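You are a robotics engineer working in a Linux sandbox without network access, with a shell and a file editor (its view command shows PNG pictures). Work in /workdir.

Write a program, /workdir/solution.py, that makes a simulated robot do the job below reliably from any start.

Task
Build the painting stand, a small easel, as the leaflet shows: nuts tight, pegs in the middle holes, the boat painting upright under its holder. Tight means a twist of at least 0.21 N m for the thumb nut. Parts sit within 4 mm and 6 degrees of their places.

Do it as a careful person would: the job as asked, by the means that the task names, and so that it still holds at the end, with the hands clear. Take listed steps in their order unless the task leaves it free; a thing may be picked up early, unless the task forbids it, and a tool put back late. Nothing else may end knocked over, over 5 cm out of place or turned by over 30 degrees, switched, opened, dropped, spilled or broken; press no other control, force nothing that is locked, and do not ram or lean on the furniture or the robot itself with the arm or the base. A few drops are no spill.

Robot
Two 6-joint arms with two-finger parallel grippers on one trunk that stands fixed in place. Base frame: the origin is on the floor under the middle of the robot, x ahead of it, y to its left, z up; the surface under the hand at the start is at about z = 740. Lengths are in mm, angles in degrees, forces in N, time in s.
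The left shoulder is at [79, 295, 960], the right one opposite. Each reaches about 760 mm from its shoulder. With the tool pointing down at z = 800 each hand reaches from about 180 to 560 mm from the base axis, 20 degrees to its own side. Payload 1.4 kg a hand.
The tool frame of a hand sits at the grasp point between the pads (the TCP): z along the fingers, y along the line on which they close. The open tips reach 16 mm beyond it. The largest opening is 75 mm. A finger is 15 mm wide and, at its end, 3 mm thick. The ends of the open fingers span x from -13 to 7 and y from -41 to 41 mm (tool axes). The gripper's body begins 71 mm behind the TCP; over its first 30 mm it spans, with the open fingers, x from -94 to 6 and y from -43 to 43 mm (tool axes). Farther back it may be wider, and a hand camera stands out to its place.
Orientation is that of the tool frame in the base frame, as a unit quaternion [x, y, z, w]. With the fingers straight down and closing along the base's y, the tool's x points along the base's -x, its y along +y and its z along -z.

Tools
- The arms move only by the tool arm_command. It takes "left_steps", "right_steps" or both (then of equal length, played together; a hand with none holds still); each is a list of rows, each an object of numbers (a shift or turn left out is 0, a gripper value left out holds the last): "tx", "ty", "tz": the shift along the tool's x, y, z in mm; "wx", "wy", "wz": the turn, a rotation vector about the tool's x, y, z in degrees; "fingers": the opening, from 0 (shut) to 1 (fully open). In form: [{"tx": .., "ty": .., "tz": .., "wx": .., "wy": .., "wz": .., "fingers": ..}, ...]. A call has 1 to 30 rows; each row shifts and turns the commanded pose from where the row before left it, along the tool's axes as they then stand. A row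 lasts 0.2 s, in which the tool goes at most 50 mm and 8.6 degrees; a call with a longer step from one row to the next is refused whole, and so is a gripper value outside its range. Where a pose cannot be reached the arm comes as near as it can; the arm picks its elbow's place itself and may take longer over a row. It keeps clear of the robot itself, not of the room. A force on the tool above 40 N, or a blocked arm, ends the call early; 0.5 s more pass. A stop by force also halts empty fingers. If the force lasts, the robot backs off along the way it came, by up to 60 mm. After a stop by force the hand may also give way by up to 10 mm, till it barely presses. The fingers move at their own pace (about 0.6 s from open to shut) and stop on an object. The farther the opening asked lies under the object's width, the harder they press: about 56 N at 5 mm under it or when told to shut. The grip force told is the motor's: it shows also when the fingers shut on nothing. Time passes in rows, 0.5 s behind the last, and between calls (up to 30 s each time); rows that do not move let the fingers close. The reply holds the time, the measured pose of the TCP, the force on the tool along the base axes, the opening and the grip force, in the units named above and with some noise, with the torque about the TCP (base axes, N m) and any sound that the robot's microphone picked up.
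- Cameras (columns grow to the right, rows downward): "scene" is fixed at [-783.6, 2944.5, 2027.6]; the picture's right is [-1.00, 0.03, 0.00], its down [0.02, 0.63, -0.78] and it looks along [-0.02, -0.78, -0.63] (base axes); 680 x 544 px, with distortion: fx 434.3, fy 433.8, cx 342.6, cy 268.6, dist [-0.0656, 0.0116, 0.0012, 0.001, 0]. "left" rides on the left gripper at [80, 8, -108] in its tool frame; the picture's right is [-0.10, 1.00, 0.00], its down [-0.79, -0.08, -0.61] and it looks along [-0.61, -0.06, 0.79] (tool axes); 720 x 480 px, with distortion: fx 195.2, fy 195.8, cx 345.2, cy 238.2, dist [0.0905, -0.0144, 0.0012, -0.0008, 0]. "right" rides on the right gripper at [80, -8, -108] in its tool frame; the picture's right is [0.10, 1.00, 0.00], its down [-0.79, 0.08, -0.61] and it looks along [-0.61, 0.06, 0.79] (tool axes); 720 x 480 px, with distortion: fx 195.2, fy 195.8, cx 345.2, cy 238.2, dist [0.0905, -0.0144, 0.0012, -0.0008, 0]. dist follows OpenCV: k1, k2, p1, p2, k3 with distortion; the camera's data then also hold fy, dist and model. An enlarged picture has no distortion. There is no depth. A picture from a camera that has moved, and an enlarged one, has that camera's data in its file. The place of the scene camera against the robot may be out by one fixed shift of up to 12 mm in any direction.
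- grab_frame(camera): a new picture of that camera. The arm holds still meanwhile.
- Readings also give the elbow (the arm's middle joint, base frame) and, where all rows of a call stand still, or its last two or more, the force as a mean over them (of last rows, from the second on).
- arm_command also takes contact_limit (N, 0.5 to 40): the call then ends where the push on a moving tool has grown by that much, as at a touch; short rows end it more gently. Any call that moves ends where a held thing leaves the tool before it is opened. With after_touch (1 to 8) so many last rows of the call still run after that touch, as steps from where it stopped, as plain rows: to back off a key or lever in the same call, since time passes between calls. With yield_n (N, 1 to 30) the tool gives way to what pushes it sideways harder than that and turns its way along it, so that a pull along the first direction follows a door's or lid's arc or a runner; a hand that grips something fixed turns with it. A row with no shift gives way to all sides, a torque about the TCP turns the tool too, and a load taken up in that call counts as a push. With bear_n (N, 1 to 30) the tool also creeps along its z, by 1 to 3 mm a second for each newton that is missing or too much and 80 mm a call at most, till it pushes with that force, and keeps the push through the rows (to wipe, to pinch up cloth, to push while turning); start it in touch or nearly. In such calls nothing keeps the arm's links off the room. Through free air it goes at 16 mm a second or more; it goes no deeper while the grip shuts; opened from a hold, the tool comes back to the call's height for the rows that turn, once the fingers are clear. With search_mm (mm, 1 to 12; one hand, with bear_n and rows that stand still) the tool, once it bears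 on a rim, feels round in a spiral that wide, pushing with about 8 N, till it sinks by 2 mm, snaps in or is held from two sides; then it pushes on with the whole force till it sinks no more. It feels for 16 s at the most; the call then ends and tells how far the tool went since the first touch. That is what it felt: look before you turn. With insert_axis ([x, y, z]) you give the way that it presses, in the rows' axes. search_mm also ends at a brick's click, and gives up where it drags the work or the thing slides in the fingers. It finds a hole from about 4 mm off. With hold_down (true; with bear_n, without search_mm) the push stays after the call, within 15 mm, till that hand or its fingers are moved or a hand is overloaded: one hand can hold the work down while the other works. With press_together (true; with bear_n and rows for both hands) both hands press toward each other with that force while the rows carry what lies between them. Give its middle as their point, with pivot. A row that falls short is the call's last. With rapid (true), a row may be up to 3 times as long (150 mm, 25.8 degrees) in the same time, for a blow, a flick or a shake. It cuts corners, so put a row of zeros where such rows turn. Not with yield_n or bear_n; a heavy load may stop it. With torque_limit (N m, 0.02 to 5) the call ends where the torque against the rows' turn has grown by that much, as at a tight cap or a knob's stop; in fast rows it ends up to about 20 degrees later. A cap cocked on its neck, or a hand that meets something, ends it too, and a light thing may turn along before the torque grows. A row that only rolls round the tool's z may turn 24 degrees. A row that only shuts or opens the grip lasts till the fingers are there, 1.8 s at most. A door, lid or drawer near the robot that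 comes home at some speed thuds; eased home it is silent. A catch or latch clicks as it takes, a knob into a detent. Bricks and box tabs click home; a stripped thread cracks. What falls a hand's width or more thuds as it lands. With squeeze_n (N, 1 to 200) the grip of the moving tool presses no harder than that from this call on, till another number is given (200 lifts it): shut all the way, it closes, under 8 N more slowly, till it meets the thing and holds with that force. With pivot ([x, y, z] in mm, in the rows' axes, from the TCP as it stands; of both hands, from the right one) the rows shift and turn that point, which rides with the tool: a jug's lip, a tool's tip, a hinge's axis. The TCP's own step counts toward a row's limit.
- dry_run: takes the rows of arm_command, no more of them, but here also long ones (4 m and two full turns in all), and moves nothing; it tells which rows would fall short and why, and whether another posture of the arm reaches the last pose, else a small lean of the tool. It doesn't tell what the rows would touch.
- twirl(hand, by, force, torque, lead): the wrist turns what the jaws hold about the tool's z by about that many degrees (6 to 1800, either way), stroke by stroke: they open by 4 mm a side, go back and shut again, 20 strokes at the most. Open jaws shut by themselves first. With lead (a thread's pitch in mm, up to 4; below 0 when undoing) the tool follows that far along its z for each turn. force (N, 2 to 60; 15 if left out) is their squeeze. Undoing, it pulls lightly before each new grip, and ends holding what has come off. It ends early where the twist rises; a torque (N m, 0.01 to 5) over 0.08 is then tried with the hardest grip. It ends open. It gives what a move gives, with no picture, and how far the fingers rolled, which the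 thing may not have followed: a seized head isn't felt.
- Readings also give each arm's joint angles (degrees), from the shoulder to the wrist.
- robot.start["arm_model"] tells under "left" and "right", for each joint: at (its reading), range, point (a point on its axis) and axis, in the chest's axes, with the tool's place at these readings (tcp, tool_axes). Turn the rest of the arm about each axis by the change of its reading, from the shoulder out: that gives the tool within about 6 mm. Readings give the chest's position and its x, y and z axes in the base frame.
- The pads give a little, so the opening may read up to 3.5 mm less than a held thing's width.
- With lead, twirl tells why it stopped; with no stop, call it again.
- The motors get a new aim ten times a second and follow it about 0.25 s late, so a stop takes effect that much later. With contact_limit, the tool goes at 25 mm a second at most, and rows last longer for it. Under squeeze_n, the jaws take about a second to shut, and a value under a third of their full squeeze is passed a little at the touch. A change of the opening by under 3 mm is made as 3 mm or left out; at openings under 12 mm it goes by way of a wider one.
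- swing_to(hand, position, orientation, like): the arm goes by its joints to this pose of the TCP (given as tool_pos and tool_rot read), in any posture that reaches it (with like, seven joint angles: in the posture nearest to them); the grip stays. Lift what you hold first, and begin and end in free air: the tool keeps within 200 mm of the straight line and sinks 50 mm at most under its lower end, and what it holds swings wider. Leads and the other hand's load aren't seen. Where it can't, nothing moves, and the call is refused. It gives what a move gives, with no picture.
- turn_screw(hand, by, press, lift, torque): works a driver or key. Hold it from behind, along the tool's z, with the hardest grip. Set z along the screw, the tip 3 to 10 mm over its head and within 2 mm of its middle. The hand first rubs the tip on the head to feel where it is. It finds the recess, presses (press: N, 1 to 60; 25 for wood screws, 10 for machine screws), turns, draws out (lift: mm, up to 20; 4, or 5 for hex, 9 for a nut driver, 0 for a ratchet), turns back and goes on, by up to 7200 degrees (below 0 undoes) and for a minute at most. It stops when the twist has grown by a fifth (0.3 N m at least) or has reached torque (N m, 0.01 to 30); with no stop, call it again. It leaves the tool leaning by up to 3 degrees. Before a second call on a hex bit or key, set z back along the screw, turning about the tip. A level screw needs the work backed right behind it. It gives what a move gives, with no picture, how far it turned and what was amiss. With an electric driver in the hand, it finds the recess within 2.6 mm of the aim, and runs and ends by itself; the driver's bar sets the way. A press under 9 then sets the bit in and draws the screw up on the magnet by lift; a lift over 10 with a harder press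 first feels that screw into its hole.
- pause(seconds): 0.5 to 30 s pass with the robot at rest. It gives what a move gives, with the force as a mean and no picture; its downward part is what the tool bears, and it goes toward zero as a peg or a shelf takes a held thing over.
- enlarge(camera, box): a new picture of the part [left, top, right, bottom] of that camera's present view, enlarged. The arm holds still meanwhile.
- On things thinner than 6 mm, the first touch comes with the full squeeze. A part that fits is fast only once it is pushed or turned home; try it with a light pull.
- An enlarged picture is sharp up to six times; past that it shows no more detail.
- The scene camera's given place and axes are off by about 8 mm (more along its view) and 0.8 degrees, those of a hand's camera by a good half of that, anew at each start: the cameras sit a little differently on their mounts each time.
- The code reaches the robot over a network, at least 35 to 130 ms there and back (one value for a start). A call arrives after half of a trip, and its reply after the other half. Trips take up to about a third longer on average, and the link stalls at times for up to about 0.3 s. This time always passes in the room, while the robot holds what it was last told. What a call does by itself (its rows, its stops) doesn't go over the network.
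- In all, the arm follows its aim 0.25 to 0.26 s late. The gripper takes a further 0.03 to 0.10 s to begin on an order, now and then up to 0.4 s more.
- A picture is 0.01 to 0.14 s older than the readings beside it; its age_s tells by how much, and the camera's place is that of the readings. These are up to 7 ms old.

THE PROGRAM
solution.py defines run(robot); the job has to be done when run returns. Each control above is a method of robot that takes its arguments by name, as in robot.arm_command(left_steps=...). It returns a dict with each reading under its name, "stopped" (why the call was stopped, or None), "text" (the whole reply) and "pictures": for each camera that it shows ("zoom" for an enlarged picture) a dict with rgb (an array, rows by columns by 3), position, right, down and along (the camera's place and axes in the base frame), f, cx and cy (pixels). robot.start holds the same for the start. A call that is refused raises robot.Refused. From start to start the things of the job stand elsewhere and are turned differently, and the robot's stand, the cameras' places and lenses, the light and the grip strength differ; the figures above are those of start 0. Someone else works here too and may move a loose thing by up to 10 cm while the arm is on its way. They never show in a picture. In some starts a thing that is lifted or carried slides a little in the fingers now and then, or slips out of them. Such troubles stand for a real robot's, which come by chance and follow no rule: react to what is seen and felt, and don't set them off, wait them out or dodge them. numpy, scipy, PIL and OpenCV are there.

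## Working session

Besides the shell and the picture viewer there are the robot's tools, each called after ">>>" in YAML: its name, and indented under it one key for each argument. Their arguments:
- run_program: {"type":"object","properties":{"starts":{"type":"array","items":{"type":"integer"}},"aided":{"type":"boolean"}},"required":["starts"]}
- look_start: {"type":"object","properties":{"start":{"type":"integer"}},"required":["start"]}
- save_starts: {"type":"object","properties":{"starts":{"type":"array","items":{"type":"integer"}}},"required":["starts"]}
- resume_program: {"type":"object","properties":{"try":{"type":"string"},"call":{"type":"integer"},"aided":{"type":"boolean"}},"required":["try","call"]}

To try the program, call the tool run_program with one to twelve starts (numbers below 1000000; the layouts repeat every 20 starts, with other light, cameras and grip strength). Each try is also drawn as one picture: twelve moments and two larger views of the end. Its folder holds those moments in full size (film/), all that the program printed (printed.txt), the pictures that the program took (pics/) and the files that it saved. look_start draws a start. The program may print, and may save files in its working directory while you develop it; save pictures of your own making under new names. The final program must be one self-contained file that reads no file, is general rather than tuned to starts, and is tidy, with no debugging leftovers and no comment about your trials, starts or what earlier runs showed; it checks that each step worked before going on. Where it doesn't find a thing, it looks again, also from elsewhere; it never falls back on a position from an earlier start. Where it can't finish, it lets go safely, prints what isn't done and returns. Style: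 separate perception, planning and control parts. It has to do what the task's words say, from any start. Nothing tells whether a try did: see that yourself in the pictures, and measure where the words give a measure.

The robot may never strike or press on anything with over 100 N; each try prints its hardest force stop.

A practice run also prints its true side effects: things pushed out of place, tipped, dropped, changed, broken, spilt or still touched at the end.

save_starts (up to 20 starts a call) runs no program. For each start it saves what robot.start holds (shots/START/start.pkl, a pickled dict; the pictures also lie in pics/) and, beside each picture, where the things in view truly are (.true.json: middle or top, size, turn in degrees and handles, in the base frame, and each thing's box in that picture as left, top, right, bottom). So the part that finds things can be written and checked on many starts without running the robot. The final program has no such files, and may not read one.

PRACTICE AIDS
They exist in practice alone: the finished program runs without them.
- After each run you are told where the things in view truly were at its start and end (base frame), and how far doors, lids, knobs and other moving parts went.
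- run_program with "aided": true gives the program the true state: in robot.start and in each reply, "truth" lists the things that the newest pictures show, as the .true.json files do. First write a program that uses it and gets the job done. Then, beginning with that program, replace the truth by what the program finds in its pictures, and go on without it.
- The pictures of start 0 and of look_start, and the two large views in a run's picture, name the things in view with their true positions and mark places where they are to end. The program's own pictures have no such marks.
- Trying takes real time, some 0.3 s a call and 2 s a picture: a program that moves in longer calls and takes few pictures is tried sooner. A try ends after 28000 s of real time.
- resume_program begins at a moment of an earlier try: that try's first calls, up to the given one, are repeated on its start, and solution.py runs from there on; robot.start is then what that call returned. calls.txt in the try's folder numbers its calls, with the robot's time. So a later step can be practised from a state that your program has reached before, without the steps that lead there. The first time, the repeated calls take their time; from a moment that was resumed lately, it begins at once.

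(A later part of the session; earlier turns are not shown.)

```bash
cd /workdir && cat src/30_arm.py src/40_view.py src/42_fit.py src/44_estimate.py
```

```text
# =============================================================================
# The robot's build
# =============================================================================

SIDE = {"left": 1, "right": -1}
LIMITS = np.array([[-148, -88, 26, -88, 2, -118], [173, 118, 175, 88, 178, 118]], float)
UPPER_ARM, FOREARM, WRIST, HAND = 264.0, (245.0, 60.0), 74.0, (44.0, 166.3)
REACHES = np.array([8.0, 8, 7, 4.5, 4, 3])        # mm that the hand moves for a degree of each joint
WIDEST = 75.0
PAD = np.array([-1.0, 0.0, 8.0])                 # the middle of the pads, in the tool frame
TRUNK = Shape([box((-300, 162), (-440, 440), (790, 859), "robot"), box((-80, 60), (-60, 60), (859, 1800), "robot"),
               *(box((15, 108), (y - 45, y + 45), (859, 1000), "robot") for y in (-300, 300))])

# Balls (x, y, z, radius) that cover the upper arm, forearm, wrist, palm, gripper and one finger.
LINK_BALLS = [np.array(balls, float) for balls in (
    [(0, 0, 150, 48), (0, 0, 210, 48), (0, 0, 264, 54)],
    [(x, 0, 60, 44) for x in (35, 90, 140, 190)] + [(245, 0, 60, 50)],
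    [(0, 0, -35, 40), (50, 0, -25, 40), (62, 0, -74, 42)],
    [(0, 0, 0, 40)],
    [(x, y, -82, 22) for x in (-78, -55, -33, -10) for y in (-27, 0, 27)]
    + [(-44, 0, -110, 35), (-44, 0, -138, 35), (10, 0, -124, 22), (45, 0, -124, 24), (86, 0, -121, 30)])]
ARM_BALLS, BODY_BALLS = 8, sum(map(len, LINK_BALLS))
FINGER_BALLS = np.array([
    (5.5, 1.2, 14.5, 1.5), (1, 1.2, 14.5, 1.5), (-4, 1.2, 14.5, 1.5), (5, 2, 7, 2), (-3, 2, 7, 2), (-10, 2, 7, 2),
    (4, 2.5, -2, 3), (-7, 2.5, -2, 3), (-17, 2.5, -2, 3), (3, 4, -12, 4), (-11, 4, -12, 4), (-25, 4, -13, 4),
    (0, 7, -25, 7), (-20, 7, -25, 7), (-40, 7, -27, 7), (-4, 11, -41, 11), (-30, 11, -41, 11), (-57, 11, -43, 11),
    (-7, 15, -57, 15), (-32, 15, -57, 15), (-57, 15, -57, 15), (-83, 15, -58, 14)])


def tool_pose(position, yaw=0.0, pitch=0.0, roll=0.0):
    """A hand that points down, raised by pitch toward the heading yaw, and rolled."""
    return shift(*position) @ turn(Z, yaw) @ turn(Y, -np.asarray(pitch)) @ DOWN @ turn(Z, roll)


def links(side, q):
    """The frames of shoulder, elbow, wrist, palm and TCP at these six joint angles."""
    q = np.moveaxis(q, -1, 0)
    shoulder = shift(60, 300 * side, 960) @ turn(Z, -side * q[0]) @ shift(20) @ turn(Y, q[1])
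    elbow = shoulder @ shift(z=UPPER_ARM) @ turn(Y, q[2] - 90)
    wrist = elbow @ shift(FOREARM[0], 0, FOREARM[1]) @ turn(Y, q[3] - 90)
    palm = wrist @ shift(z=-WRIST) @ turn(X, side * (q[4] - 90))
    return shoulder, elbow, wrist, palm, palm @ turn(Z, side * q[5]) @ (shift(-HAND[0], 0, -HAND[1]) @ DOWN)


def joints(side, tool):
    """The joint angles, elbow up, that give this pose of the TCP; beyond reach the elbow is straight."""
    palm = apply(tool, (-HAND[0], 0, -HAND[1])) - (60, 300 * side, 960)
    yaw = np.arctan2(palm[..., 1], palm[..., 0])
    turned = turn(Z, -np.degrees(yaw)) @ tool
    pitch = np.arctan2(turned[..., 0, 2], -turned[..., 2, 2])
    sway = np.arcsin(np.clip(turned[..., 1, 2], -1, 1))
    far = np.hypot(palm[..., 0], palm[..., 1]) - 20 - WRIST * np.sin(pitch)
    high = palm[..., 2] + WRIST * np.cos(pitch)
    a, b = UPPER_ARM, math.hypot(*FOREARM)
    c = np.clip(np.hypot(far, high), 30, a + b - 1e-6)
    lift = np.arctan2(far, high) - np.arccos((a * a + c * c - b * b) / (2 * a * c))
    bend = np.pi - np.arccos((a * a + b * b - c * c) / (2 * a * b)) + math.atan2(FOREARM[1], FOREARM[0])
    roll = np.arctan2(turned[..., 1, 0], turned[..., 1, 1])
    return np.degrees(np.stack([-side * yaw, lift, bend, np.pi - pitch - lift - bend,
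                                np.pi / 2 + side * sway, -side * roll], -1))


def leeway(q):
    """Degrees between a posture and the nearest joint limit or the stretched elbow."""
    return np.minimum(q - LIMITS[0], LIMITS[1] - q).min(-1)


def balls(frames, opening, load=np.zeros((0, 3))):
    """Centres and radii of balls that cover an arm and the points of its load (tool frame)."""
    tool, sets = frames[-1], list(zip(frames, LINK_BALLS))
    sets += [(tool @ shift(y=s * np.asarray(opening) / 2), FINGER_BALLS * (1, s, 1, 1)) for s in (-1, 1)]
    sets.append((tool, np.c_[load, np.zeros(len(load))]))
    return np.concatenate([apply(T, own[:, :3]) for T, own in sets], -2), np.concatenate([own[:, 3] for _, own in sets])


@functools.lru_cache(maxsize=None)
def gripper(opening):
    """The shapes of the two fingers and of the gripper's body, in the tool frame."""
    sections = [(16, -5, 0, 2.1), (-9.5, -24.5, 0, 6), (-48, -75, 2.6, 21.2)]
    rims = [[(x, opening / 2 + y, z) for x in (back, 7) for y in (inner, outer)] for z, back, inner, outer in sections]
    fingers = [Solid(np.array(a + b) * (1, s, 1), "robot") for a, b in zip(rims, rims[1:]) for s in (-1, 1)]
    slides = [box((-95, 9), (s * opening / 2, s * (opening / 2 + 29)), (-66, -45), "robot") for s in (-1, 1)]
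    return Shape(fingers), Shape([*slides, box((-94, 9), (-45, 45), (-88, -56), "robot"),
                                  box((-74, -14), (-30, 30), (-200, -88), "robot")])


# =============================================================================
# Perception: pictures, and fitting the parts' edges to them
# =============================================================================

# How each material shows: log brightness, yellowness and warmth, against pale wood.
TONES = {"wood": (0, 0, 0), "dark": (-1.1, -0.15, -0.1), "brass": (0, 0.7, 0.7),
         "steel": (-0.4, 0, -0.45), "canvas": (0.1, 0, -0.7), "robot": (-1.3, 0, -0.55),
         "table": (-0.3, 0.28, 0.45), "room": (0, 0, -0.5), "paper": (0.2, 0, -0.45), "sea": (-0.4, -0.1, -1.6)}
CONTRAST = np.array([0.22, 0.07, 0.16])
SPREAD_OF_TONES = np.array([0.35, 0.11, 0.2], np.float32)


class View:
    """One picture with its lens; pose is the camera's (x right, y down, z along)."""

    def __init__(self, picture, pose):
        self.rgb, self.pose = picture["rgb"], pose
        self.f = np.array([picture["f"], picture.get("fy", picture["f"])], float)
        self.centre = np.array([picture["cx"], picture["cy"]], float)
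        self.dist = np.array(picture.get("dist", np.zeros(5)), float)
        self.size = np.array(self.rgb.shape[1::-1])
        soft = cv2.GaussianBlur(self.rgb.astype(np.float32), (0, 0), 0.8)
        r, g, b = np.log(soft + 8).transpose(2, 0, 1)
        self.tones = np.dstack([(r + 2 * g + b) / 4, 2 * g - r - b, r - b])

    def project(self, points):
        """Pixels of points given in the base frame; far outside for what the lens cannot see."""
        local = apply(inv(self.pose), points)
        depth = np.maximum(local[..., 2], 1e-3)
        x, y = local[..., 0] / depth, local[..., 1] / depth
        k1, k2, p1, p2, k3 = self.dist
        r2 = np.minimum(x * x + y * y, 4.0)
        gain = 1 + r2 * (k1 + r2 * (k2 + r2 * k3))
        u = x * gain + 2 * p1 * x * y + p2 * (r2 + 2 * x * x)
        v = y * gain + p1 * (r2 + 2 * y * y) + 2 * p2 * x * y
        return np.clip(np.stack([u, v], -1) * self.f + self.centre, -1e4, 1e4)

    def rays(self, pixels):
        lens = np.array([[self.f[0], 0, self.centre[0]], [0, self.f[1], self.centre[1]], [0, 0, 1]])
        flat = cv2.undistortPoints(np.reshape(pixels, (-1, 1, 2)).astype(float), lens, self.dist)[:, 0]
        return np.c_[flat, np.ones(len(flat))] @ self.pose[:3, :3].T

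    def shows(self, pixels, border=3):
        return ((pixels > border) & (pixels < self.size - 1 - border)).all(-1)

    def sample(self, pixels):
        pixels = pixels.astype(np.float32)
        return cv2.remap(self.tones, pixels[..., 0], pixels[..., 1], cv2.INTER_LINEAR,
                         borderMode=cv2.BORDER_REPLICATE)


def trace(bodies, eye, rays):
    """What rays meet first among (shape, pose) bodies: (share of the ray, tone, material)."""
    with np.errstate(divide="ignore", invalid="ignore"):
        ground = eye + rays * ((TABLE - eye[2]) / rays[:, 2])[:, None]
    on_table = (rays[:, 2] < 0) & (ground[:, 0] > 100) & (ground[:, 0] < 900)
    material = np.where(on_table, "table", "room").astype(object)
    nearest, shade = np.full(len(rays), np.inf), np.zeros(len(rays))
    for shape, pose in bodies:
        share, solid, normal = shape.cast(apply(inv(pose), eye), rays @ pose[:3, :3])
        hit = share < nearest
        nearest[hit] = share[hit]
        material[hit] = [shape.solids[i].tone for i in solid[hit]]
        shade[hit] = 0.5 * (normal[hit] @ pose[2, :3] - 1)
    tone = np.array([TONES[name] for name in material], float).reshape(-1, 3)
    return nearest, tone + np.outer(shade, [1, 0, -0.15]), material


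class Outline:
    """Points on the edges of a part that a view should show, with the step of tone due there."""

    def __init__(self, view, shape, pose, others=(), spacing=7.0):
        self.view = view
        eye = view.pose[:3, 3]
        a, b, n0, n1 = shape.edges.transpose(1, 0, 2)
        to_eye = apply(inv(pose), eye) - (a + b) / 2
        sees0, sees1 = (n0 * to_eye).sum(1) > 0, (n1 * to_eye).sum(1) > 0
        opening = np.arange(len(a)) >= shape.first_opening
        rounded = ((n0 * n1).sum(1) > 0.85) & ~opening
        shown = np.where(rounded, sees0 != sees1, sees0 | sees1)
        length = np.linalg.norm(view.project(apply(pose, a)) - view.project(apply(pose, b)), axis=1)
        counts = np.where(shown & (length > 1), np.clip(np.round(length / spacing), 1, 90), 0).astype(int)
        edge = np.repeat(np.arange(len(a)), counts)
        share = (np.arange(len(edge)) - np.repeat(np.cumsum(counts) - counts, counts) + 0.5) / counts[edge]
        local = a[edge] + (b - a)[edge] * share[:, None]
        points = apply(pose, local)
        pixels = view.project(points)
        along = view.project(apply(pose, local + (b - a)[edge] * 1e-3)) - pixels
        along /= np.linalg.norm(along, axis=1, keepdims=True) + 1e-12
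        normal = np.c_[-along[:, 1], along[:, 0]]
        keep = np.flatnonzero(view.shows(pixels))
        step = np.zeros((0, 3))
        if len(keep):
            rays = np.vstack([points[keep] - eye, view.rays(pixels[keep] + 2 * normal[keep]),
                              view.rays(pixels[keep] - 2 * normal[keep])])
            reach, tone, material = trace([(shape, pose), *others], eye, rays)
            reach, tone, material = reach.reshape(3, -1), tone.reshape(3, -1, 3), material.reshape(3, -1)
            step = tone[1] - tone[2]
            step[opening[edge[keep]]] = (0.9, 0, 0)
            free = (1 - reach[0]) * np.linalg.norm(rays[:len(keep)], axis=1) < 0.8
            free &= np.abs(step).sum(1) > 1e-3
            hidden = material == "robot"
            free &= hidden[1] != hidden[2] if shape.solids[0].tone == "robot" else ~hidden.any(0)
            keep, step = keep[free], step[free] / CONTRAST
        self.local, self.pixels, self.normal, self.along = local[keep], pixels[keep], normal[keep], along[keep]
        self.step, self.edge = step, edge[keep]

    def evidence(self, reach):
        """How much like the due edge the picture is at whole pixels to either side of each point."""
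        offsets = np.arange(-reach - 3, reach + 4)
        line = self.pixels[:, None] + offsets[:, None] * self.normal[:, None]
        profile = sum(self.view.sample(line + k * self.along[:, None]) for k in (-2.5, -0.8, 0.8, 2.5))
        profile /= 4 * CONTRAST
        near, wide = profile[:, 4:-2] - profile[:, 2:-4], profile[:, 6:] - profile[:, :-6]
        due = np.linalg.norm(self.step, axis=1)[:, None]
        size = np.linalg.norm(near, axis=2)
        agrees = (near * self.step[:, None]).sum(2) / (size * due + 1e-9)
        trust = np.clip(due / 2.5, 0, 0.9)
        lasting = np.clip((near * wide).sum(2) / (size * size + 1e-9), 0.2, 1.3)
        return size, size * lasting * (1 - trust + trust * np.clip(agrees + 0.2, 0, 1))

    def peaks(self, reach):
        """Likely edges beside each point: (offsets in pixels, weights from 0 to 1)."""
        size, worth = self.evidence(reach + 1)
        before, here, after = size[:, :-2], size[:, 1:-1], size[:, 2:]
        weight = np.where((here > before) & (here >= after), worth[:, 1:-1] ** 2, 0)
        offset = np.arange(-reach, reach + 1) + (after - before) / (2 * (2 * here - before - after) + 1e-9)
        best = np.argsort(-weight, axis=1)[:, :4]
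        weight = np.take_along_axis(weight, best, 1)
        weight = weight / (weight + 1) * (weight / (weight[:, :1] + 1e-9)) ** 0.5
        return np.clip(np.take_along_axis(offset, best, 1), -reach - 1, reach + 1), weight


class Fit:
    """A part's pose as a picture tells it. information is about steps of the pose in its own
    frame; found is the share of the due edge points that the picture shows."""

    def __init__(self, pose, information, found, count):
        self.pose, self.information, self.found, self.count = pose, information, found, count


def carry(T):
    """The matrix that tells a small step of a frame as a step of its parent frame."""
    R = T[:3, :3]
    return np.block([[R, math.radians(1) * cross_matrix(T[:3, 3]) @ R], [np.zeros((3, 3)), R]])


def doubt(mm, degrees, axes=np.eye(4)):
    """The covariance of a pose that is unsure by so much along and about the axes of a frame."""
    sigma = np.r_[np.broadcast_to(mm, 3), np.broadcast_to(degrees, 3)]
    return carry(axes) @ np.diag(sigma ** 2.0) @ carry(axes).T


def polish(view, shape, pose, expected, covariance, others, reaches):
    """Draw the part's edges onto the nearest fitting ones of the picture."""
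    stiffness = np.linalg.inv(covariance)
    fit = Fit(pose, np.zeros((6, 6)), 0.0, 0)
    for reach in reaches:
        outline = Outline(view, shape, pose, others)
        if len(outline.pixels) < 8:
            break
        offsets, weights = outline.peaks(reach)
        slopes = np.stack([((view.project(apply(pose @ from_step(nudge), outline.local)) - outline.pixels)
                            * outline.normal).sum(1) for nudge in np.eye(6) * 0.02], 1) / 0.02
        strayed = to_step(inv(expected) @ pose)
        share = 1 / (1 + np.bincount(outline.edge)[outline.edge] / 8)
        step = np.zeros(6)
        for width in np.geomspace(reach / 2, max(0.8, reach / 8), 8):
            misses = offsets - (slopes @ step)[:, None]
            belief = weights * np.exp(-0.5 * (misses / width) ** 2)
            support = belief.max(1)
            belief /= belief.sum(1, keepdims=True) + 0.15
            belief *= share[:, None] / width ** 2
            information = slopes.T * belief.sum(1) @ slopes
            step = np.linalg.solve(information + stiffness,
                                   slopes.T @ (belief * offsets).sum(1) - stiffness @ strayed)
        pose = pose @ from_step(step)
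        due = np.clip(np.linalg.norm(outline.step, axis=1) / 2.5, 0.2, 1) * share ** 0.5
        fit = Fit(pose, information, float(support @ due / due.sum()), len(support))
    return fit


def slides(view, shape, pose, others, reach, count):
    """The poses, slid across the picture by up to reach pixels, whose outlines lie best on edges."""
    outline = Outline(view, shape, pose, others, spacing=9.0)
    if len(outline.pixels) < 8:
        return []
    coarse = max(1.5, reach / 14)
    tones = cv2.resize(view.tones / CONTRAST.astype(np.float32), None, fx=1 / coarse, fy=1 / coarse,
                       interpolation=cv2.INTER_AREA)
    n = int(reach / coarse) + 1
    slopes = [np.pad(cv2.Sobel(tones, -1, dx, 1 - dx) / 4, ((n + 1,) * 2, (n + 1,) * 2, (0, 0))) for dx in (1, 0)]
    score = np.zeros((2 * n + 1, 2 * n + 1))
    for (u, v), normal, step in zip(((outline.pixels + 0.5) / coarse).astype(int) + 1, outline.normal, outline.step):
        patch = np.s_[v:v + 2 * n + 1, u:u + 2 * n + 1]
        due = np.linalg.norm(step)
        seen = (slopes[0][patch] * normal[0] + slopes[1][patch] * normal[1]) @ (step / due)
        score += np.tanh(np.maximum(seen, -0.3 * seen) / 1.5) * min(due / 2.5, 1)
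    rows, cols = np.nonzero(score == ndimage.maximum_filter(score, 3))
    centre = apply(pose, outline.local.mean(0))
    pixel = view.project(centre)
    depth = (centre - view.pose[:3, 3]) @ view.pose[:3, 2]
    poses = []
    for k in np.argsort(-score[rows, cols])[:count]:
        here, there = view.rays([pixel, pixel + (np.array([cols[k], rows[k]]) - n) * coarse])
        poses.append(shift(*(there - here) * depth) @ pose)
    return poses


def fit_part(view, shape, expected, covariance, others=()):
    """The best fit of a part near its expected pose; covariance tells how near."""
    spread = np.sqrt(np.linalg.eigvalsh((carry(shift(*-shape.middle)) @ covariance
                                         @ carry(shift(*-shape.middle)).T)[:3, :3])[-1])
    distance = np.linalg.norm(apply(expected, shape.middle) - view.pose[:3, 3])
    reach = float(np.clip(2.5 * spread * view.f[0] / distance, 4, 110))
    starts = [expected] + (slides(view, shape, expected, others, reach, 3) if reach > 6 else [])
    first = int(np.clip(reach / 2, 5, 16))
    stiffness = np.linalg.inv(covariance)

    def merit(fit):
        strayed = to_step(inv(expected) @ fit.pose)
        return fit.found - 0.003 * strayed @ stiffness @ strayed

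    best = max((polish(view, shape, start, expected, covariance, others, (first, 5)) for start in starts), key=merit)
    return polish(view, shape, best.pose, expected, covariance, others, (4, 3))


# =============================================================================
# Perception: where the hands and the things truly are, from all sightings
# =============================================================================

SHAKE = doubt(0.5, 0.15)                         # how far a hand is off in ways that are not learnt


class Arm:
    """The true pose of a hand at given readings. Its errors are learnt from pictures:
    joint zeros, the stand's shift and tilt, the joints' give under weight, the camera's seat."""

    USUAL = np.r_[np.zeros(11), 0.05, 0.03, 0.35, 0.8, 0.0, np.zeros(6)]
    SPREAD = np.r_[1.0, 1.0, 1.5, 3.0, 3.0, 3.0, 12, 12, 12, 0.8, 0.8, 0.04, 0.06, 0.3, 0.5, 0.7, 3, 3, 5, 0.5, 0.5, 0.5]
    WEIGHTS = np.array([0.0137, 0.0098, 0.0044, 0.0039, 0.0078])
    CENTRES = [(0, 0, 130), (120, 0, 55), (0, 0, -50), (0, 0, -10), (-25, 0, -95)]

    def __init__(self, side, seat):
        self.side, self.seat = side, seat
        self.root = shift(60, 300 * side, 960)
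        self.errors = self.USUAL.copy()
        self.q, self.width = np.zeros(6), WIDEST

    def axes(self, frames):
        """A point on the axis of each joint but the first, and its direction."""
        shoulder, elbow, wrist, palm = frames[:4]
        ways = [T[..., :3, 1] for T in (shoulder, elbow, wrist)] + [self.side * palm[..., :3, k] for k in (0, 2)]
        return np.stack([T[..., :3, 3] for T in (shoulder, elbow, wrist, palm, palm)], -2), np.stack(ways, -2)

    def torques(self, q):
        """Gravity's torque in N m on all joints but the first."""
        frames = links(self.side, q)
        points, ways = self.axes(frames)
        beyond = np.triu(np.ones((5, 5))) * self.WEIGHTS
        centres = np.stack([apply(T, centre) for T, centre in zip(frames, self.CENTRES)], -2)
        levers = beyond @ centres - beyond.sum(1)[:, None] * points
        return levers[..., 0] * ways[..., 1] - levers[..., 1] * ways[..., 0]

    def stand(self):
        return about(self.root, from_step(np.r_[self.errors[6:11], 0]))

    def skew(self, torques):
        """By how much the joints truly stand off their readings."""
        return self.errors[:6] + np.insert(self.errors[11:16] * torques, 0, 0, axis=-1)

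    def frames(self, q):
        stand = self.stand()
        return [stand @ T for T in links(self.side, q + self.skew(self.torques(q)))]

    def tool(self, q=None):
        return self.frames(self.q if q is None else q)[-1]

    def mount(self):
        """The camera's pose in the tool frame."""
        return self.seat @ from_step(self.errors[16:])

    def solve(self, tool):
        """The joint readings at which the hand truly has this pose."""
        true = joints(self.side, inv(self.stand()) @ tool)
        q = true - self.skew(self.torques(true - self.errors[:6]))
        return np.where(true[..., 2:3] < 16, true, q)

    def slopes(self, q):
        """The tool's steps (base frame) for a unit of each error."""
        stand, torques = self.stand(), self.torques(q)
        points, ways = self.axes(links(self.side, q + self.skew(torques)))
        points, ways = np.vstack([self.root[:3, 3], points]), np.vstack([-self.side * Z, ways])
        screws = carry(stand) @ np.c_[np.radians(np.cross(points, ways)), ways].T
        return np.hstack([screws, carry(stand @ self.root)[:, :5], screws[:, 1:] * torques, np.zeros((6, 6))])

    def camera_slopes(self, q):
        return np.hstack([self.slopes(q)[:, :16], carry(self.tool(q) @ self.mount())])


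class Shot(View):
    """A view from a hand's camera, with how both arms stood."""

    def __init__(self, picture, arm, arms):
        super().__init__(picture, None)
        self.arm = arm
        self.postures, self.widths = {a: a.q for a in arms}, {a: round(a.width) for a in arms}
        self.refresh()

    def refresh(self):
        """Place the camera and the grippers by what is now known of the arms' errors."""
        self.tools = {arm: arm.tool(q) for arm, q in self.postures.items()}
        self.pose = self.tools[self.arm] @ self.arm.mount()
        self.grippers = [(shape, tool) for arm, tool in self.tools.items() for shape in gripper(self.widths[arm])]

    def materials(self):
        return materials(self, self.grippers)


class Place:
    """Where something is: in the base frame, or in the tool frame of the arm that carries it."""

    def __init__(self, pose, covariance, carrier=None):
        self.pose, self.first_covariance, self.carrier = pose, covariance, carrier

    def pose_in(self, shot):
        return shot.tools[self.carrier] @ self.pose if self.carrier else self.pose


class Estimator:
    """A Kalman filter over both arms' errors and the places that it tracks."""

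    def __init__(self, arms):
        self.arms, self.places = list(arms), []
        self.spread = np.tile(Arm.SPREAD, len(arms))
        self.covariance = np.diag(self.spread ** 2)

    def span(self, item):
        n = len(Arm.SPREAD)
        if item in self.arms:
            return np.arange(n) + n * self.arms.index(item)
        return np.arange(6) + len(self.spread) + 6 * self.places.index(item)

    def track(self, place):
        self.places.append(place)
        self.covariance = block_diag(self.covariance, place.first_covariance)

    def forget(self, place):
        self.covariance = np.delete(np.delete(self.covariance, self.span(place), 0), self.span(place), 1)
        self.places.remove(place)

    def loosen(self, item, covariance):
        self.covariance[np.ix_(self.span(item), self.span(item))] += covariance

    def slopes(self, shot, place):
        """How a place seems to step in a shot for a step of each unknown, and of the camera alone."""
        back = carry(inv(place.pose_in(shot)))
        slopes = np.zeros((6, len(self.covariance)))
        slopes[:, self.span(shot.arm)] = -back @ shot.arm.camera_slopes(shot.postures[shot.arm])
        if place.carrier:
            slopes[:, self.span(place.carrier)] += back @ place.carrier.slopes(shot.postures[place.carrier])
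        if place in self.places:
            slopes[:, self.span(place)] = np.eye(6)
        return slopes, back @ carry(shot.tools[shot.arm]) * (place.carrier is not shot.arm)

    def expected(self, shot, place):
        """The covariance of where a shot will show a place."""
        slopes, shaken = self.slopes(shot, place)
        return slopes @ self.covariance @ slopes.T + 4 * shaken @ SHAKE @ shaken.T + place.first_covariance * (place not in self.places)

    def update(self, shot, fits):
        """Take in what one shot shows of some places; fits is {place: Fit}."""
        for arm in self.arms:
            self.loosen(arm, np.diag(0.01 * Arm.SPREAD) ** 2)
        seen = {place: inv(shot.pose) @ fit.pose for place, fit in fits.items()}
        information = block_diag(*(fit.information for fit in fits.values()))
        rough = block_diag(*(doubt(0.15, 0.1, inv(fit.pose) @ shot.pose @ shift(z=200)) for fit in fits.values()))
        unity, moved = np.eye(len(rough)), np.zeros(len(self.covariance))
        for _ in range(2):
            slopes, shaken = (np.vstack(part) for part in zip(*(self.slopes(shot, place) for place in fits)))
            miss = np.concatenate([to_step(inv(place.pose_in(shot)) @ shot.pose @ seen[place]) for place in fits]) + slopes @ moved
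            noise, due = rough + shaken @ SHAKE @ shaken.T, slopes @ self.covariance @ slopes.T
            surprise = miss @ np.linalg.solve(unity + information @ (due + noise), information) @ miss
            damping = 1 + surprise / (15 * len(fits))
            gain = self.covariance @ slopes.T @ np.linalg.solve(damping * unity + information @ (due + damping * noise), information)
            self.move(gain @ miss - moved)
            moved = gain @ miss
            shot.refresh()
        self.covariance -= gain @ slopes @ self.covariance
        self.covariance = (self.covariance + self.covariance.T) / 2
        return surprise

    def move(self, step):
        for arm in self.arms:
            arm.errors = arm.errors + step[self.span(arm)]
        for place in self.places:
            place.pose = place.pose @ from_step(step[self.span(place)])
```

```bash
cd /workdir && cat src/46_find.py src/50_scene.py src/60_plan.py
```

```text
# =============================================================================
# Perception: finding parts anywhere on the table
# =============================================================================

def materials(view, bodies):
    """How likely each pixel is to show each material, judged against the table's colour;
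    "open" is where these (shape, pose) bodies do not hide the view."""
    tones = cv2.GaussianBlur(view.tones, (0, 0), 1.0)
    coarse = tones[2::4, 2::4]
    pixels = np.dstack(np.meshgrid(np.arange(coarse.shape[1]), np.arange(coarse.shape[0]))) * 4 + 2
    hidden = np.isfinite(trace(bodies, view.pose[:3, 3], view.rays(pixels))[0]).reshape(coarse.shape[:2])
    yellow = coarse[..., 1] + coarse[..., 2] / 2
    table = np.median(coarse[yellow > np.percentile(yellow, 92) - 0.4], axis=0)
    odds = {}
    for name in ("wood", "dark", "brass", "table", "paper", "sea"):
        miss = (tones - table - np.subtract(TONES[name], TONES["table"]).astype(np.float32)) / SPREAD_OF_TONES
        odds[name] = (1 + (miss * miss).sum(2) / 4) ** -4
    total = sum(odds.values())
    shown = ~ndimage.binary_dilation(hidden, iterations=2)
    odds["timber"] = odds["wood"] + odds["dark"]
    return {"open": cv2.resize(shown.astype(np.float32), tuple(view.size)), **{name: odds[name] / total for name in odds}}


def signature(shape, rest):
    """Groups of probes (material, height, points, inside) that tell a resting part from above."""
    corners = apply(rest, shape.corners)[:, :2]
    middle, half = (corners.max(0) + corners.min(0)) / 2, np.ptp(corners, axis=0) / 2
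    grid = middle + np.dstack(np.meshgrid(*(np.arange(-(h // 2) - 6, h // 2 + 7) * 2 for h in half), indexing="ij"))
    eye = np.r_[middle, 1e5]
    share, solid, _ = shape.cast(apply(inv(rest), eye), (np.c_[grid.reshape(-1, 2), np.zeros(grid.size // 2)] - eye) @ rest[:3, :3])
    hit = np.isfinite(share).reshape(grid.shape[:2])
    height = np.where(hit, 1e5 * (1 - share.reshape(hit.shape)), 0)
    tone = np.array([body.tone for body in shape.solids], object)[solid].reshape(hit.shape)
    pale = "timber" if (tone[hit] == "dark").any() else "brass" if (tone[hit] == "brass").any() else "wood"
    apart, nearest = ndimage.distance_transform_edt(~hit, 2, return_indices=True)
    level = np.round(height[tuple(nearest)] / 5) * 5
    inner = hit & (tone != "steel") & (ndimage.maximum_filter(height, 3) - ndimage.minimum_filter(height, 3) < 6)
    zone = np.trunc((grid - middle) / (half - np.minimum(12, half / 2.5))).clip(-1, 1)
    zone = np.where(half > 20, zone, zone * ~hit[..., None])
    groups = {}
    for cell in zip(*np.nonzero(inner | (np.abs(apart - 7) < 1.5))):
        material = "dark" if hit[cell] and tone[cell] == "dark" else pale
        if hit[cell] or np.abs(zone[cell]).sum() < 2 or half.min() > 20:
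            groups.setdefault((material, level[cell], bool(hit[cell]), *zone[cell]), []).append(grid[cell])
    return [(material, z, np.array(points)[np.linspace(0, len(points) - 1, 2 + min(len(points) // 30, 4)).astype(int)], inside)
            for (material, z, inside, *_), points in groups.items() if len(points) > 3]


def agreement(probes, shares):
    """One score from how well each group of probes is borne out; the worst groups count most."""
    lacks = [[1 / (0.1 + share) for probe, share in zip(probes, shares) if probe[3] == inside] for inside in (True, False)]
    return math.prod(len(lack) / sum(lack) - 0.1 for lack in lacks)


class Chart:
    """What some views show of each material at any height, laid out over the table."""

    PITCH = 3.0

    def __init__(self, views, low=(90, -660), high=(930, 720), unseen=0.3):
        self.views, self.low, self.unseen = views, np.array(low, float), unseen
        for view in views:
            view.refresh()
        self.grid = np.dstack(np.meshgrid(*(np.arange(a, b, self.PITCH) for a, b in zip(low, high)), indexing="ij"))
        self.levels, self.layers = {}, {}

    def level(self, view, z):
        """The pixels in which a view shows the cells at this height, and how well."""
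        if (view, z) not in self.levels:
            points = np.dstack([self.grid, np.full(self.grid.shape[:2], TABLE + z)])
            pixels = view.project(points).astype(np.float32)
            rays = view.pose[:3, 3] - points
            weight = 400 ** 2 * np.maximum(rays[..., 2], 60) / np.linalg.norm(rays, axis=2) ** 3
            self.levels[view, z] = pixels, cv2.remap(view.materials["open"], pixels, None, cv2.INTER_LINEAR) * weight
        return self.levels[view, z]

    def layer(self, material, z, inside=True):
        """How likely each cell is to hold this material at that height or, not inside, to be clear of it."""
        if (material, z, inside) not in self.layers:
            total, weights = self.unseen * 0.03, 0.03
            for view in self.views:
                pixels, weight = self.level(view, z)
                seen = cv2.remap(view.materials[material], pixels, None, cv2.INTER_LINEAR)
                if not inside:
                    below, known = self.level(view, 0)
                    seen = 1 - np.minimum(seen, cv2.remap(view.materials[material], below, None, cv2.INTER_LINEAR) + (known == 0))
                total, weights = total + seen * weight, weights + weight
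            self.layers[material, z, inside] = (total / weights).astype(np.float32)
        return self.layers[material, z, inside]

    def score(self, probes, spot):
        """How well a signature is borne out at one pose on the table."""
        return agreement(probes, [
            ndimage.map_coordinates(self.layer(material, z, inside), ((points @ spot[:2, :2].T + spot[:2, 3] - self.low) / self.PITCH).T,
                                    order=1, mode="nearest").mean() for material, z, points, inside in probes])

    def candidates(self, probes, period=360, count=25):
        """The best places for a signature, best first: (score, pose on the table)."""
        radius = max(np.linalg.norm(points, axis=1).max() for _, _, points, _ in probes)
        pad, (rows, cols) = int(radius / self.PITCH) + 2, self.grid.shape[:2]
        layers = [np.pad(self.layer(material, z, inside), pad, constant_values=0.3) for material, z, _, inside in probes]
        yaws = np.linspace(0, period, math.ceil(period / np.clip(600 / radius, 4, 15)), endpoint=False)
        scores = np.zeros((len(yaws), rows, cols), np.float32)
        for score, yaw in zip(scores, yaws):
            groups = [np.round(points @ turn(Z, yaw)[:2, :2].T / self.PITCH).astype(int) + pad for _, _, points, _ in probes]
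            score[:] = agreement(probes, [sum(layer[i:i + rows, j:j + cols] for i, j in cells) / len(cells)
                                          for layer, cells in zip(layers, groups)])
        found = []
        for _ in range(count):
            k, i, j = np.unravel_index(scores.argmax(), scores.shape)
            found.append((float(scores[k, i, j]), shift(*self.grid[i, j], TABLE) @ turn(Z, yaws[k])))
            n = int(np.clip(radius / 3, 15, 33) / self.PITCH)
            scores[np.abs(wrap(yaws - yaws[k], period)) < 45, max(i - n, 0):i + n + 1, max(j - n, 0):j + n + 1] = 0
        return found


# =============================================================================
# Perception: the things on the table and in the hands
# =============================================================================

def row_of(xs, y):
    return np.c_[xs, np.full(len(xs), y)]


PAINTING_SIGNS = [("dark", 30, row_of((-40, -15, 15, 40), -15), True), ("dark", 5, row_of((-40, 0, 40), -34), True),
                  ("dark", 5, row_of((-40, 0, 40), -47), False), ("paper", 160, row_of((-50, -20, 10), -8), True),
                  *(("sea", 42, row_of((46 * s, 52 * s, 58 * s), -8), True) for s in (-1, 1)),
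                  *(("sea", 42, row_of((72 * s, 76 * s), -8), False) for s in (-1, 1))]
LEAFLET_SIGNS = [*(("paper", z, row_of(np.arange(160, 205, 11) * s, z * 0.36 - 96), True) for s in (-1, 1) for z in (12, 60)),
                 *(("paper", 0, row_of(np.arange(20, 205, 36) * s, -106), False) for s in (-1, 1)),
                 *(("paper", 12, row_of((220 * s, 226 * s), -94), False) for s in (-1, 1))]


WANTED = {"leaflet": 1, "painting": 1, "mast": 1, "upright": 2, "rail": 1, "ledge": 1, "peg rack": 1, "holder": 1, "nut": 2}


@functools.lru_cache(maxsize=None)
def signs(kind, rest):
    special = {"painting": PAINTING_SIGNS, "leaflet": LEAFLET_SIGNS}
    return special.get(kind.name) or signature(kind.shape, kind.rests[rest])


def on_table(pose, mm, degrees):
    """The covariance of a part that is known to rest on the table, though not quite where."""
    return doubt((mm, mm, 0.3), (0.15, 0.15, degrees), inv(pose) @ shift(*pose[:2, 3], TABLE))


class Thing:
    def __init__(self, kind, pose, covariance):
        self.kind, self.shape = kind, kind.shape
        self.place = Place(pose, covariance)

    @property
    def pose(self):
        return self.place.carrier.tool() @ self.place.pose if self.place.carrier else self.place.pose

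    @property
    def middle(self):
        return apply(self.pose, self.shape.middle)

    @property
    def corners(self):
        return apply(self.pose, self.shape.corners)


class Scene:
    def __init__(self, arms):
        self.estimator = Estimator(arms)
        self.things, self.table_rim = [], None

    def named(self, name):
        return [thing for thing in self.things if thing.kind.name == name]

    def bodies(self, but=()):
        return [(thing.shape, thing.pose) for thing in self.things if thing not in but]

    def add(self, thing):
        self.things.append(thing)
        self.estimator.track(thing.place)

    def remove(self, thing):
        self.things.remove(thing)
        self.estimator.forget(thing.place)

    def put(self, thing, pose, covariance, carrier=None):
        self.estimator.forget(thing.place)
        thing.place = Place(pose, covariance, carrier)
        self.estimator.track(thing.place)

    def loosen(self, thing, covariance):
        """It may have shifted by so much since it was last seen."""
        self.estimator.loosen(thing.place, covariance)

    def see_fingers(self, shot):
        """Learn from a picture of its own fingers how a camera sits."""
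        fit = fit_part(shot, gripper(shot.widths[shot.arm])[0], shot.tools[shot.arm], doubt(4, 0.8))
        if fit.found > 0.4:
            self.estimator.update(shot, {Place(np.eye(4), doubt(0, 0), shot.arm): fit})

    def fit(self, shot, thing):
        shot.refresh()
        covariance = self.estimator.expected(shot, thing.place) + doubt(0.5, 0.3, shift(*thing.shape.middle))
        others = [(other.shape, other.place.pose_in(shot)) for other in self.things if other is not thing]
        return fit_part(shot, thing.shape, thing.place.pose_in(shot), covariance, shot.grippers + others)

    def sight(self, shot, *things, least=0.4):
        """Correct the places of things by a picture. Returns whether it shows them all about where due."""
        fits = {}
        for thing in things:
            fit = self.fit(shot, thing)
            if fit.found >= least and fit.count >= 12:
                fits[thing.place] = fit
        if fits:
            self.estimator.update(shot, fits)
        return len(fits) == len(things)

    def best_shots(self, shots, thing):
        """Those of the shots that show most of a thing, the largest picture of it first."""
        worth = {}
        for shot in shots:
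            points = apply(thing.pose, thing.shape.skin)
            pixels = shot.project(points)
            shown = cv2.remap(shot.materials["open"], pixels[None].astype(np.float32), None, cv2.INTER_LINEAR).mean()
            if shown > 0.5:
                worth[shot] = shown ** 2 * shot.f[0] / np.linalg.norm(points.mean(0) - shot.pose[:3, 3])
        return sorted(worth, key=worth.get, reverse=True)

    def crowds(self, thing):
        """Whether a thing would lie inside one that is known."""
        inner = apply(thing.pose, (thing.shape.skin + thing.shape.middle) / 2)
        return any((other.shape.distance(apply(inv(other.pose), inner), 5) < 1).mean() > 0.15 for other in self.things)

    def find(self, chart, kind, rests=(0,), mm=3.0, tries=4):
        """The likeliest thing of this kind in the chart that is not yet known, or None."""
        guesses = [(score, pose @ kind.rests[rest]) for rest in rests
                   for score, pose in chart.candidates(signs(kind, rest), kind.period(kind.rests[rest]))]
        guesses.sort(key=lambda guess: -guess[0])
        things = [(score, Thing(kind, pose, on_table(pose, mm, 4))) for score, pose in guesses if score > 0.2]
        things = list(itertools.islice(((score, thing) for score, thing in things
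                                        if not self.crowds(thing) and self.best_shots(chart.views, thing)), tries))
        best, most = None, 0.45
        for score, thing in things:
            if score > 0.55 * things[0][0]:
                fits = [self.fit(shot, thing) for shot in self.best_shots(chart.views, thing)[:2]]
                found = np.mean([fit.found for fit in fits])
                if found > 0.35 and (2 * found + score) / 3 > most:
                    best, most = thing, (2 * found + score) / 3
        return best

    def adopt(self, thing, shots):
        self.add(thing)
        for shot in self.best_shots(shots, thing):
            self.sight(shot, thing, least=0.5)

    def find_base(self, shots):
        """Find the base in the shot that shows it best, and learn the arms' errors from all shots of it."""
        kind = KINDS["base"]
        charts = [Chart([shot], (160, -400), (760, 400)) for shot in shots]
        for chart in sorted(charts, key=lambda chart: -chart.candidates(signs(kind, 0), count=1)[0][0]):
            base, first = self.find(chart, kind, mm=8), chart.views[0]
            if base:
                self.add(base)
                self.loosen(base, on_table(base.pose, 25, 4))
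                for shot in sorted(self.best_shots(shots, base), key=lambda shot: (shot is not first, shot.arm is not first.arm)):
                    self.sight(shot, base, least=0.5)
                return base
        return None

    def find_rest(self, shots):
        """Find what is still missing of the kit, and the rim of the table."""
        for name, count in WANTED.items():
            while len(self.named("peg rest" if name == "peg rack" else name)) < count:
                thing = self.find(Chart(shots, (90, -560 if name == "leaflet" else -660), (930, 560 if name == "leaflet" else 720)), KINDS[name])
                if thing is None:
                    break
                self.adopt(thing, shots)
                self.unpack(thing)
        chart = Chart(shots)
        self.table_rim = ConvexHull(chart.grid[ndimage.binary_opening(chart.layer("table", 0) > 0.7, iterations=4)]).equations

    def unpack(self, thing):
        """Count parts and the rests on which they come as things of their own."""
        if thing.kind.name == "peg rack":
            self.remove(thing)
            parts = [("peg rest", thing.pose), *(("peg", thing.pose @ pose) for pose in RACKED)]
        else:
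            parts = [("painting rest", thing.pose @ inv(thing.kind.rests[0]))] * (thing.kind.name == "painting")
        for name, pose in parts:
            self.add(Thing(KINDS[name], pose, on_table(pose, 1.5, 2)))

    def missing(self):
        return [name for name, count in WANTED.items() if len(self.named("peg rest" if name == "peg rack" else name)) < count]

    def inland(self, points):
        """How far inside the table's rim the outermost of these points lies."""
        return -(points[..., :2] @ self.table_rim[:, :2].T + self.table_rim[:, 2]).max((-1, -2))

    def lies_there(self, shot, thing):
        """Whether the colours in a shot leave no doubt that a thing lies where it is believed to."""
        rests = thing.kind.rests
        rest = max(range(len(rests)), key=lambda k: max(
            (thing.pose @ same)[2, :3] @ rests[k][2, :3] - abs((thing.pose @ same)[2, 3] - TABLE - rests[k][2, 3]) / 100
            for same in thing.kind.alike))
        same = max(thing.kind.alike, key=lambda same: (thing.pose @ same)[2, :3] @ rests[rest][2, :3])
        spot, reach = thing.pose @ same @ inv(rests[rest]), thing.shape.size.max() / 2 + 30
        shot.refresh()
        chart = Chart([shot], spot[:2, 3] - reach, spot[:2, 3] + reach, unseen=1.0)
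        return chart.score(signs(thing.kind, rest), spot) > 0.45


# =============================================================================
# Planning: free postures, paths and viewpoints
# =============================================================================

NO_LOAD = np.zeros((0, 3))
MARGIN = 20.0


def load_points(hand):
    return apply(hand.load.place.pose, hand.load.shape.points) if hand.load else NO_LOAD


def raised(tool, mm):
    return shift(z=mm) @ tool


def backed(tool, mm):
    """The tool drawn back, half along itself and half upward."""
    way = Z - tool[..., :3, 2]
    return shift(*np.moveaxis(way * mm / np.linalg.norm(way, axis=-1, keepdims=True), -1, 0)) @ tool


class Space:
    """The room that one hand has among some (shape, pose) bodies; the other arm counts if told."""

    def __init__(self, hand, bodies, load=NO_LOAD, other=True):
        self.hand, self.load = hand, load
        self.bodies = [(shape, inv(pose)) for shape, pose in bodies]
        self.other = balls(hand.other.frames(hand.other.q), hand.other.width) if other else None

    def room(self, q, opening):
        """The clearance in mm of each posture; the trunk and the joints' limits count as obstacles."""
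        q = np.reshape(q, (-1, 6))
        room = 5 * (leeway(q) - 1)
        for part in np.array_split(np.flatnonzero(room > -30), len(q) // 300 + 1):
            if len(part):
                room[part] = np.minimum(room[part], self.gaps(q[part], np.broadcast_to(opening, len(q))[part]))
        return room

    def gaps(self, q, opening):
        centres, radii = balls(self.hand.frames(q), opening, self.load)
        wide = radii + np.where(radii > 20, 3, 0)
        gaps = centres[..., 2] - TABLE
        for shape, back in self.bodies:
            gaps = np.minimum(gaps, shape.distance(apply(back, centres), wide + MARGIN + 15))
        gaps = [gaps - wide]
        read = balls(links(self.hand.side, q), opening, self.load)[0][:, ARM_BALLS:]
        gaps.append(4 * (TRUNK.distance(read, radii[ARM_BALLS:] + 10) - radii[ARM_BALLS:]))
        if len(self.load):
            gaps.append(apart(centres[:, -len(self.load):], 0, centres[:, :ARM_BALLS], radii[:ARM_BALLS]))
        if self.other:
            gaps.append(apart(centres, np.where(radii > 0, radii + 20, 0), *self.other))
        return np.hstack(gaps).min(1)

    def allows(self, tools, opening):
        """The least clearance along each list of true tool poses."""
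        q = self.hand.solve(tools)
        room = (5 * (leeway(q) - 1)).min(0)
        for postures in q:
            alive = room > 0
            room[alive] = np.minimum(room[alive], self.room(postures[alive], np.broadcast_to(opening, len(room))[alive]))
        return room

    def path(self, start, goal, opening, rng):
        """Postures to go by, or None. The margin tapers off toward ends that have less."""
        ends = self.hand.tool(np.array([start, goal]))
        least = self.room([start, goal], opening) - 1.5

        def free(q):
            tools = self.hand.tool(q)[:, None, :3]
            away = np.linalg.norm(tools - ends[:, :3], axis=2) @ (50, 0, 50, 1)
            return self.room(q, opening) >= np.minimum(MARGIN, (least + 0.12 * away).min(1))

        def passable(a, b):
            count = int(np.abs(b - a) @ REACHES / 12) + 3
            way = np.linspace(a, b, count)[1:-1]
            return free(way[count // 16::count // 8 + 1]).all() and free(way).all()

        if passable(start, goal):
            return [goal]
        clear = [move(end, mm) for end in ends for mm in (40, 80, 140, 220)
                 for move in (raised, backed, lambda tool, mm: tool @ shift(z=-mm))]
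        for count in (150, 600):
            nodes = start + rng.uniform(-0.1, 1.1, (count, 1)) * (goal - start)
            nodes += (rng.normal(size=(count, 6)) * (22, 22, 22, 25, 20, 25) - (0, 14, 0, 0, 0, 0)) * rng.uniform(0.2, 1.6, (count, 1))
            nodes = np.vstack([self.hand.solve(np.array(clear)), nodes])
            nodes = np.vstack([start, goal, nodes[free(nodes)]])
            cost = np.linalg.norm((nodes[:, None] - nodes) * REACHES, axis=2) + 150
            checked = set()
            for _ in range(count):
                length, before = dijkstra(cost, indices=1, return_predecessors=True)
                if np.isinf(length[0]):
                    break
                route = [0]
                while route[-1] != 1:
                    route.append(before[route[-1]])
                for a, b in zip(route, route[1:]):
                    if (a, b) not in checked and not passable(nodes[a], nodes[b]):
                        cost[a, b] = cost[b, a] = np.inf
                        break
                    checked.add((a, b))
                else:
                    return list(nodes[route[1:]])
        return None

    def viewpoints(self, points, toward=Z, distance=230.0, blinds=(), unlike=()):
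        """Postures from which the hand's camera sees these points past the (shape, pose) blinds,
        best first: from about this way and distance, and from other ways than those in unlike."""
        hand, middle = self.hand, points.mean(0)
        yaw, pitch, roll, far, dip = (a.ravel() for a in np.meshgrid(
            np.arange(-90, 91, 12), np.arange(-12, 85, 12), (-80, -40, 0, 40, 80), distance * np.array([0.85, 1.1, 1.45]), (8, 20)))
        turned = tool_pose((0, 0, 0), yaw, pitch, roll)
        rays = (turned @ turn(Y, -dip))[:, :3, 2]
        eyes = middle - rays * far[:, None]
        q = hand.solve(shift(*(eyes - apply(turned, hand.mount()[:3, 3])).T) @ turned)
        merit = -rays @ unit(toward) - np.abs(np.log(far / distance)) - np.abs(q - hand.q) @ REACHES / 6000 - np.abs(roll) / 800
        for way in unlike:
            merit -= 5 * np.clip(-rays @ way - 0.72, 0, 1)
        order = np.flatnonzero(leeway(q) > 5)
        order = order[np.argsort(-merit[order])][:900]
        order = order[self.room(q[order], hand.width) > MARGIN][:120]
        for k in order:
            sights = points - eyes[k]
            free = (1 - trace(blinds, eyes[k], sights)[0]) * np.linalg.norm(sights, axis=1) < 4
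            if self.other:
                lines = eyes[k] + sights[:, None] * np.linspace(0.2, 0.9, 8)[:, None]
                free &= apart(lines, 0, self.other[0][:BODY_BALLS], self.other[1][:BODY_BALLS]).min(1) > -5
            merit[k] += 2.5 * free.mean()
        return q[order[np.argsort(-merit[order])]]


def apart(centres, radii, others, their_radii):
    """How far each ball stays from the nearest of the others."""
    squares = ((centres ** 2).sum(-1)[..., None] + (others ** 2).sum(-1)[..., None, :]
               - 2 * centres @ np.swapaxes(others, -1, -2))
    return (np.sqrt(np.maximum(squares, 0)) - their_radii).min(-1) - radii
```

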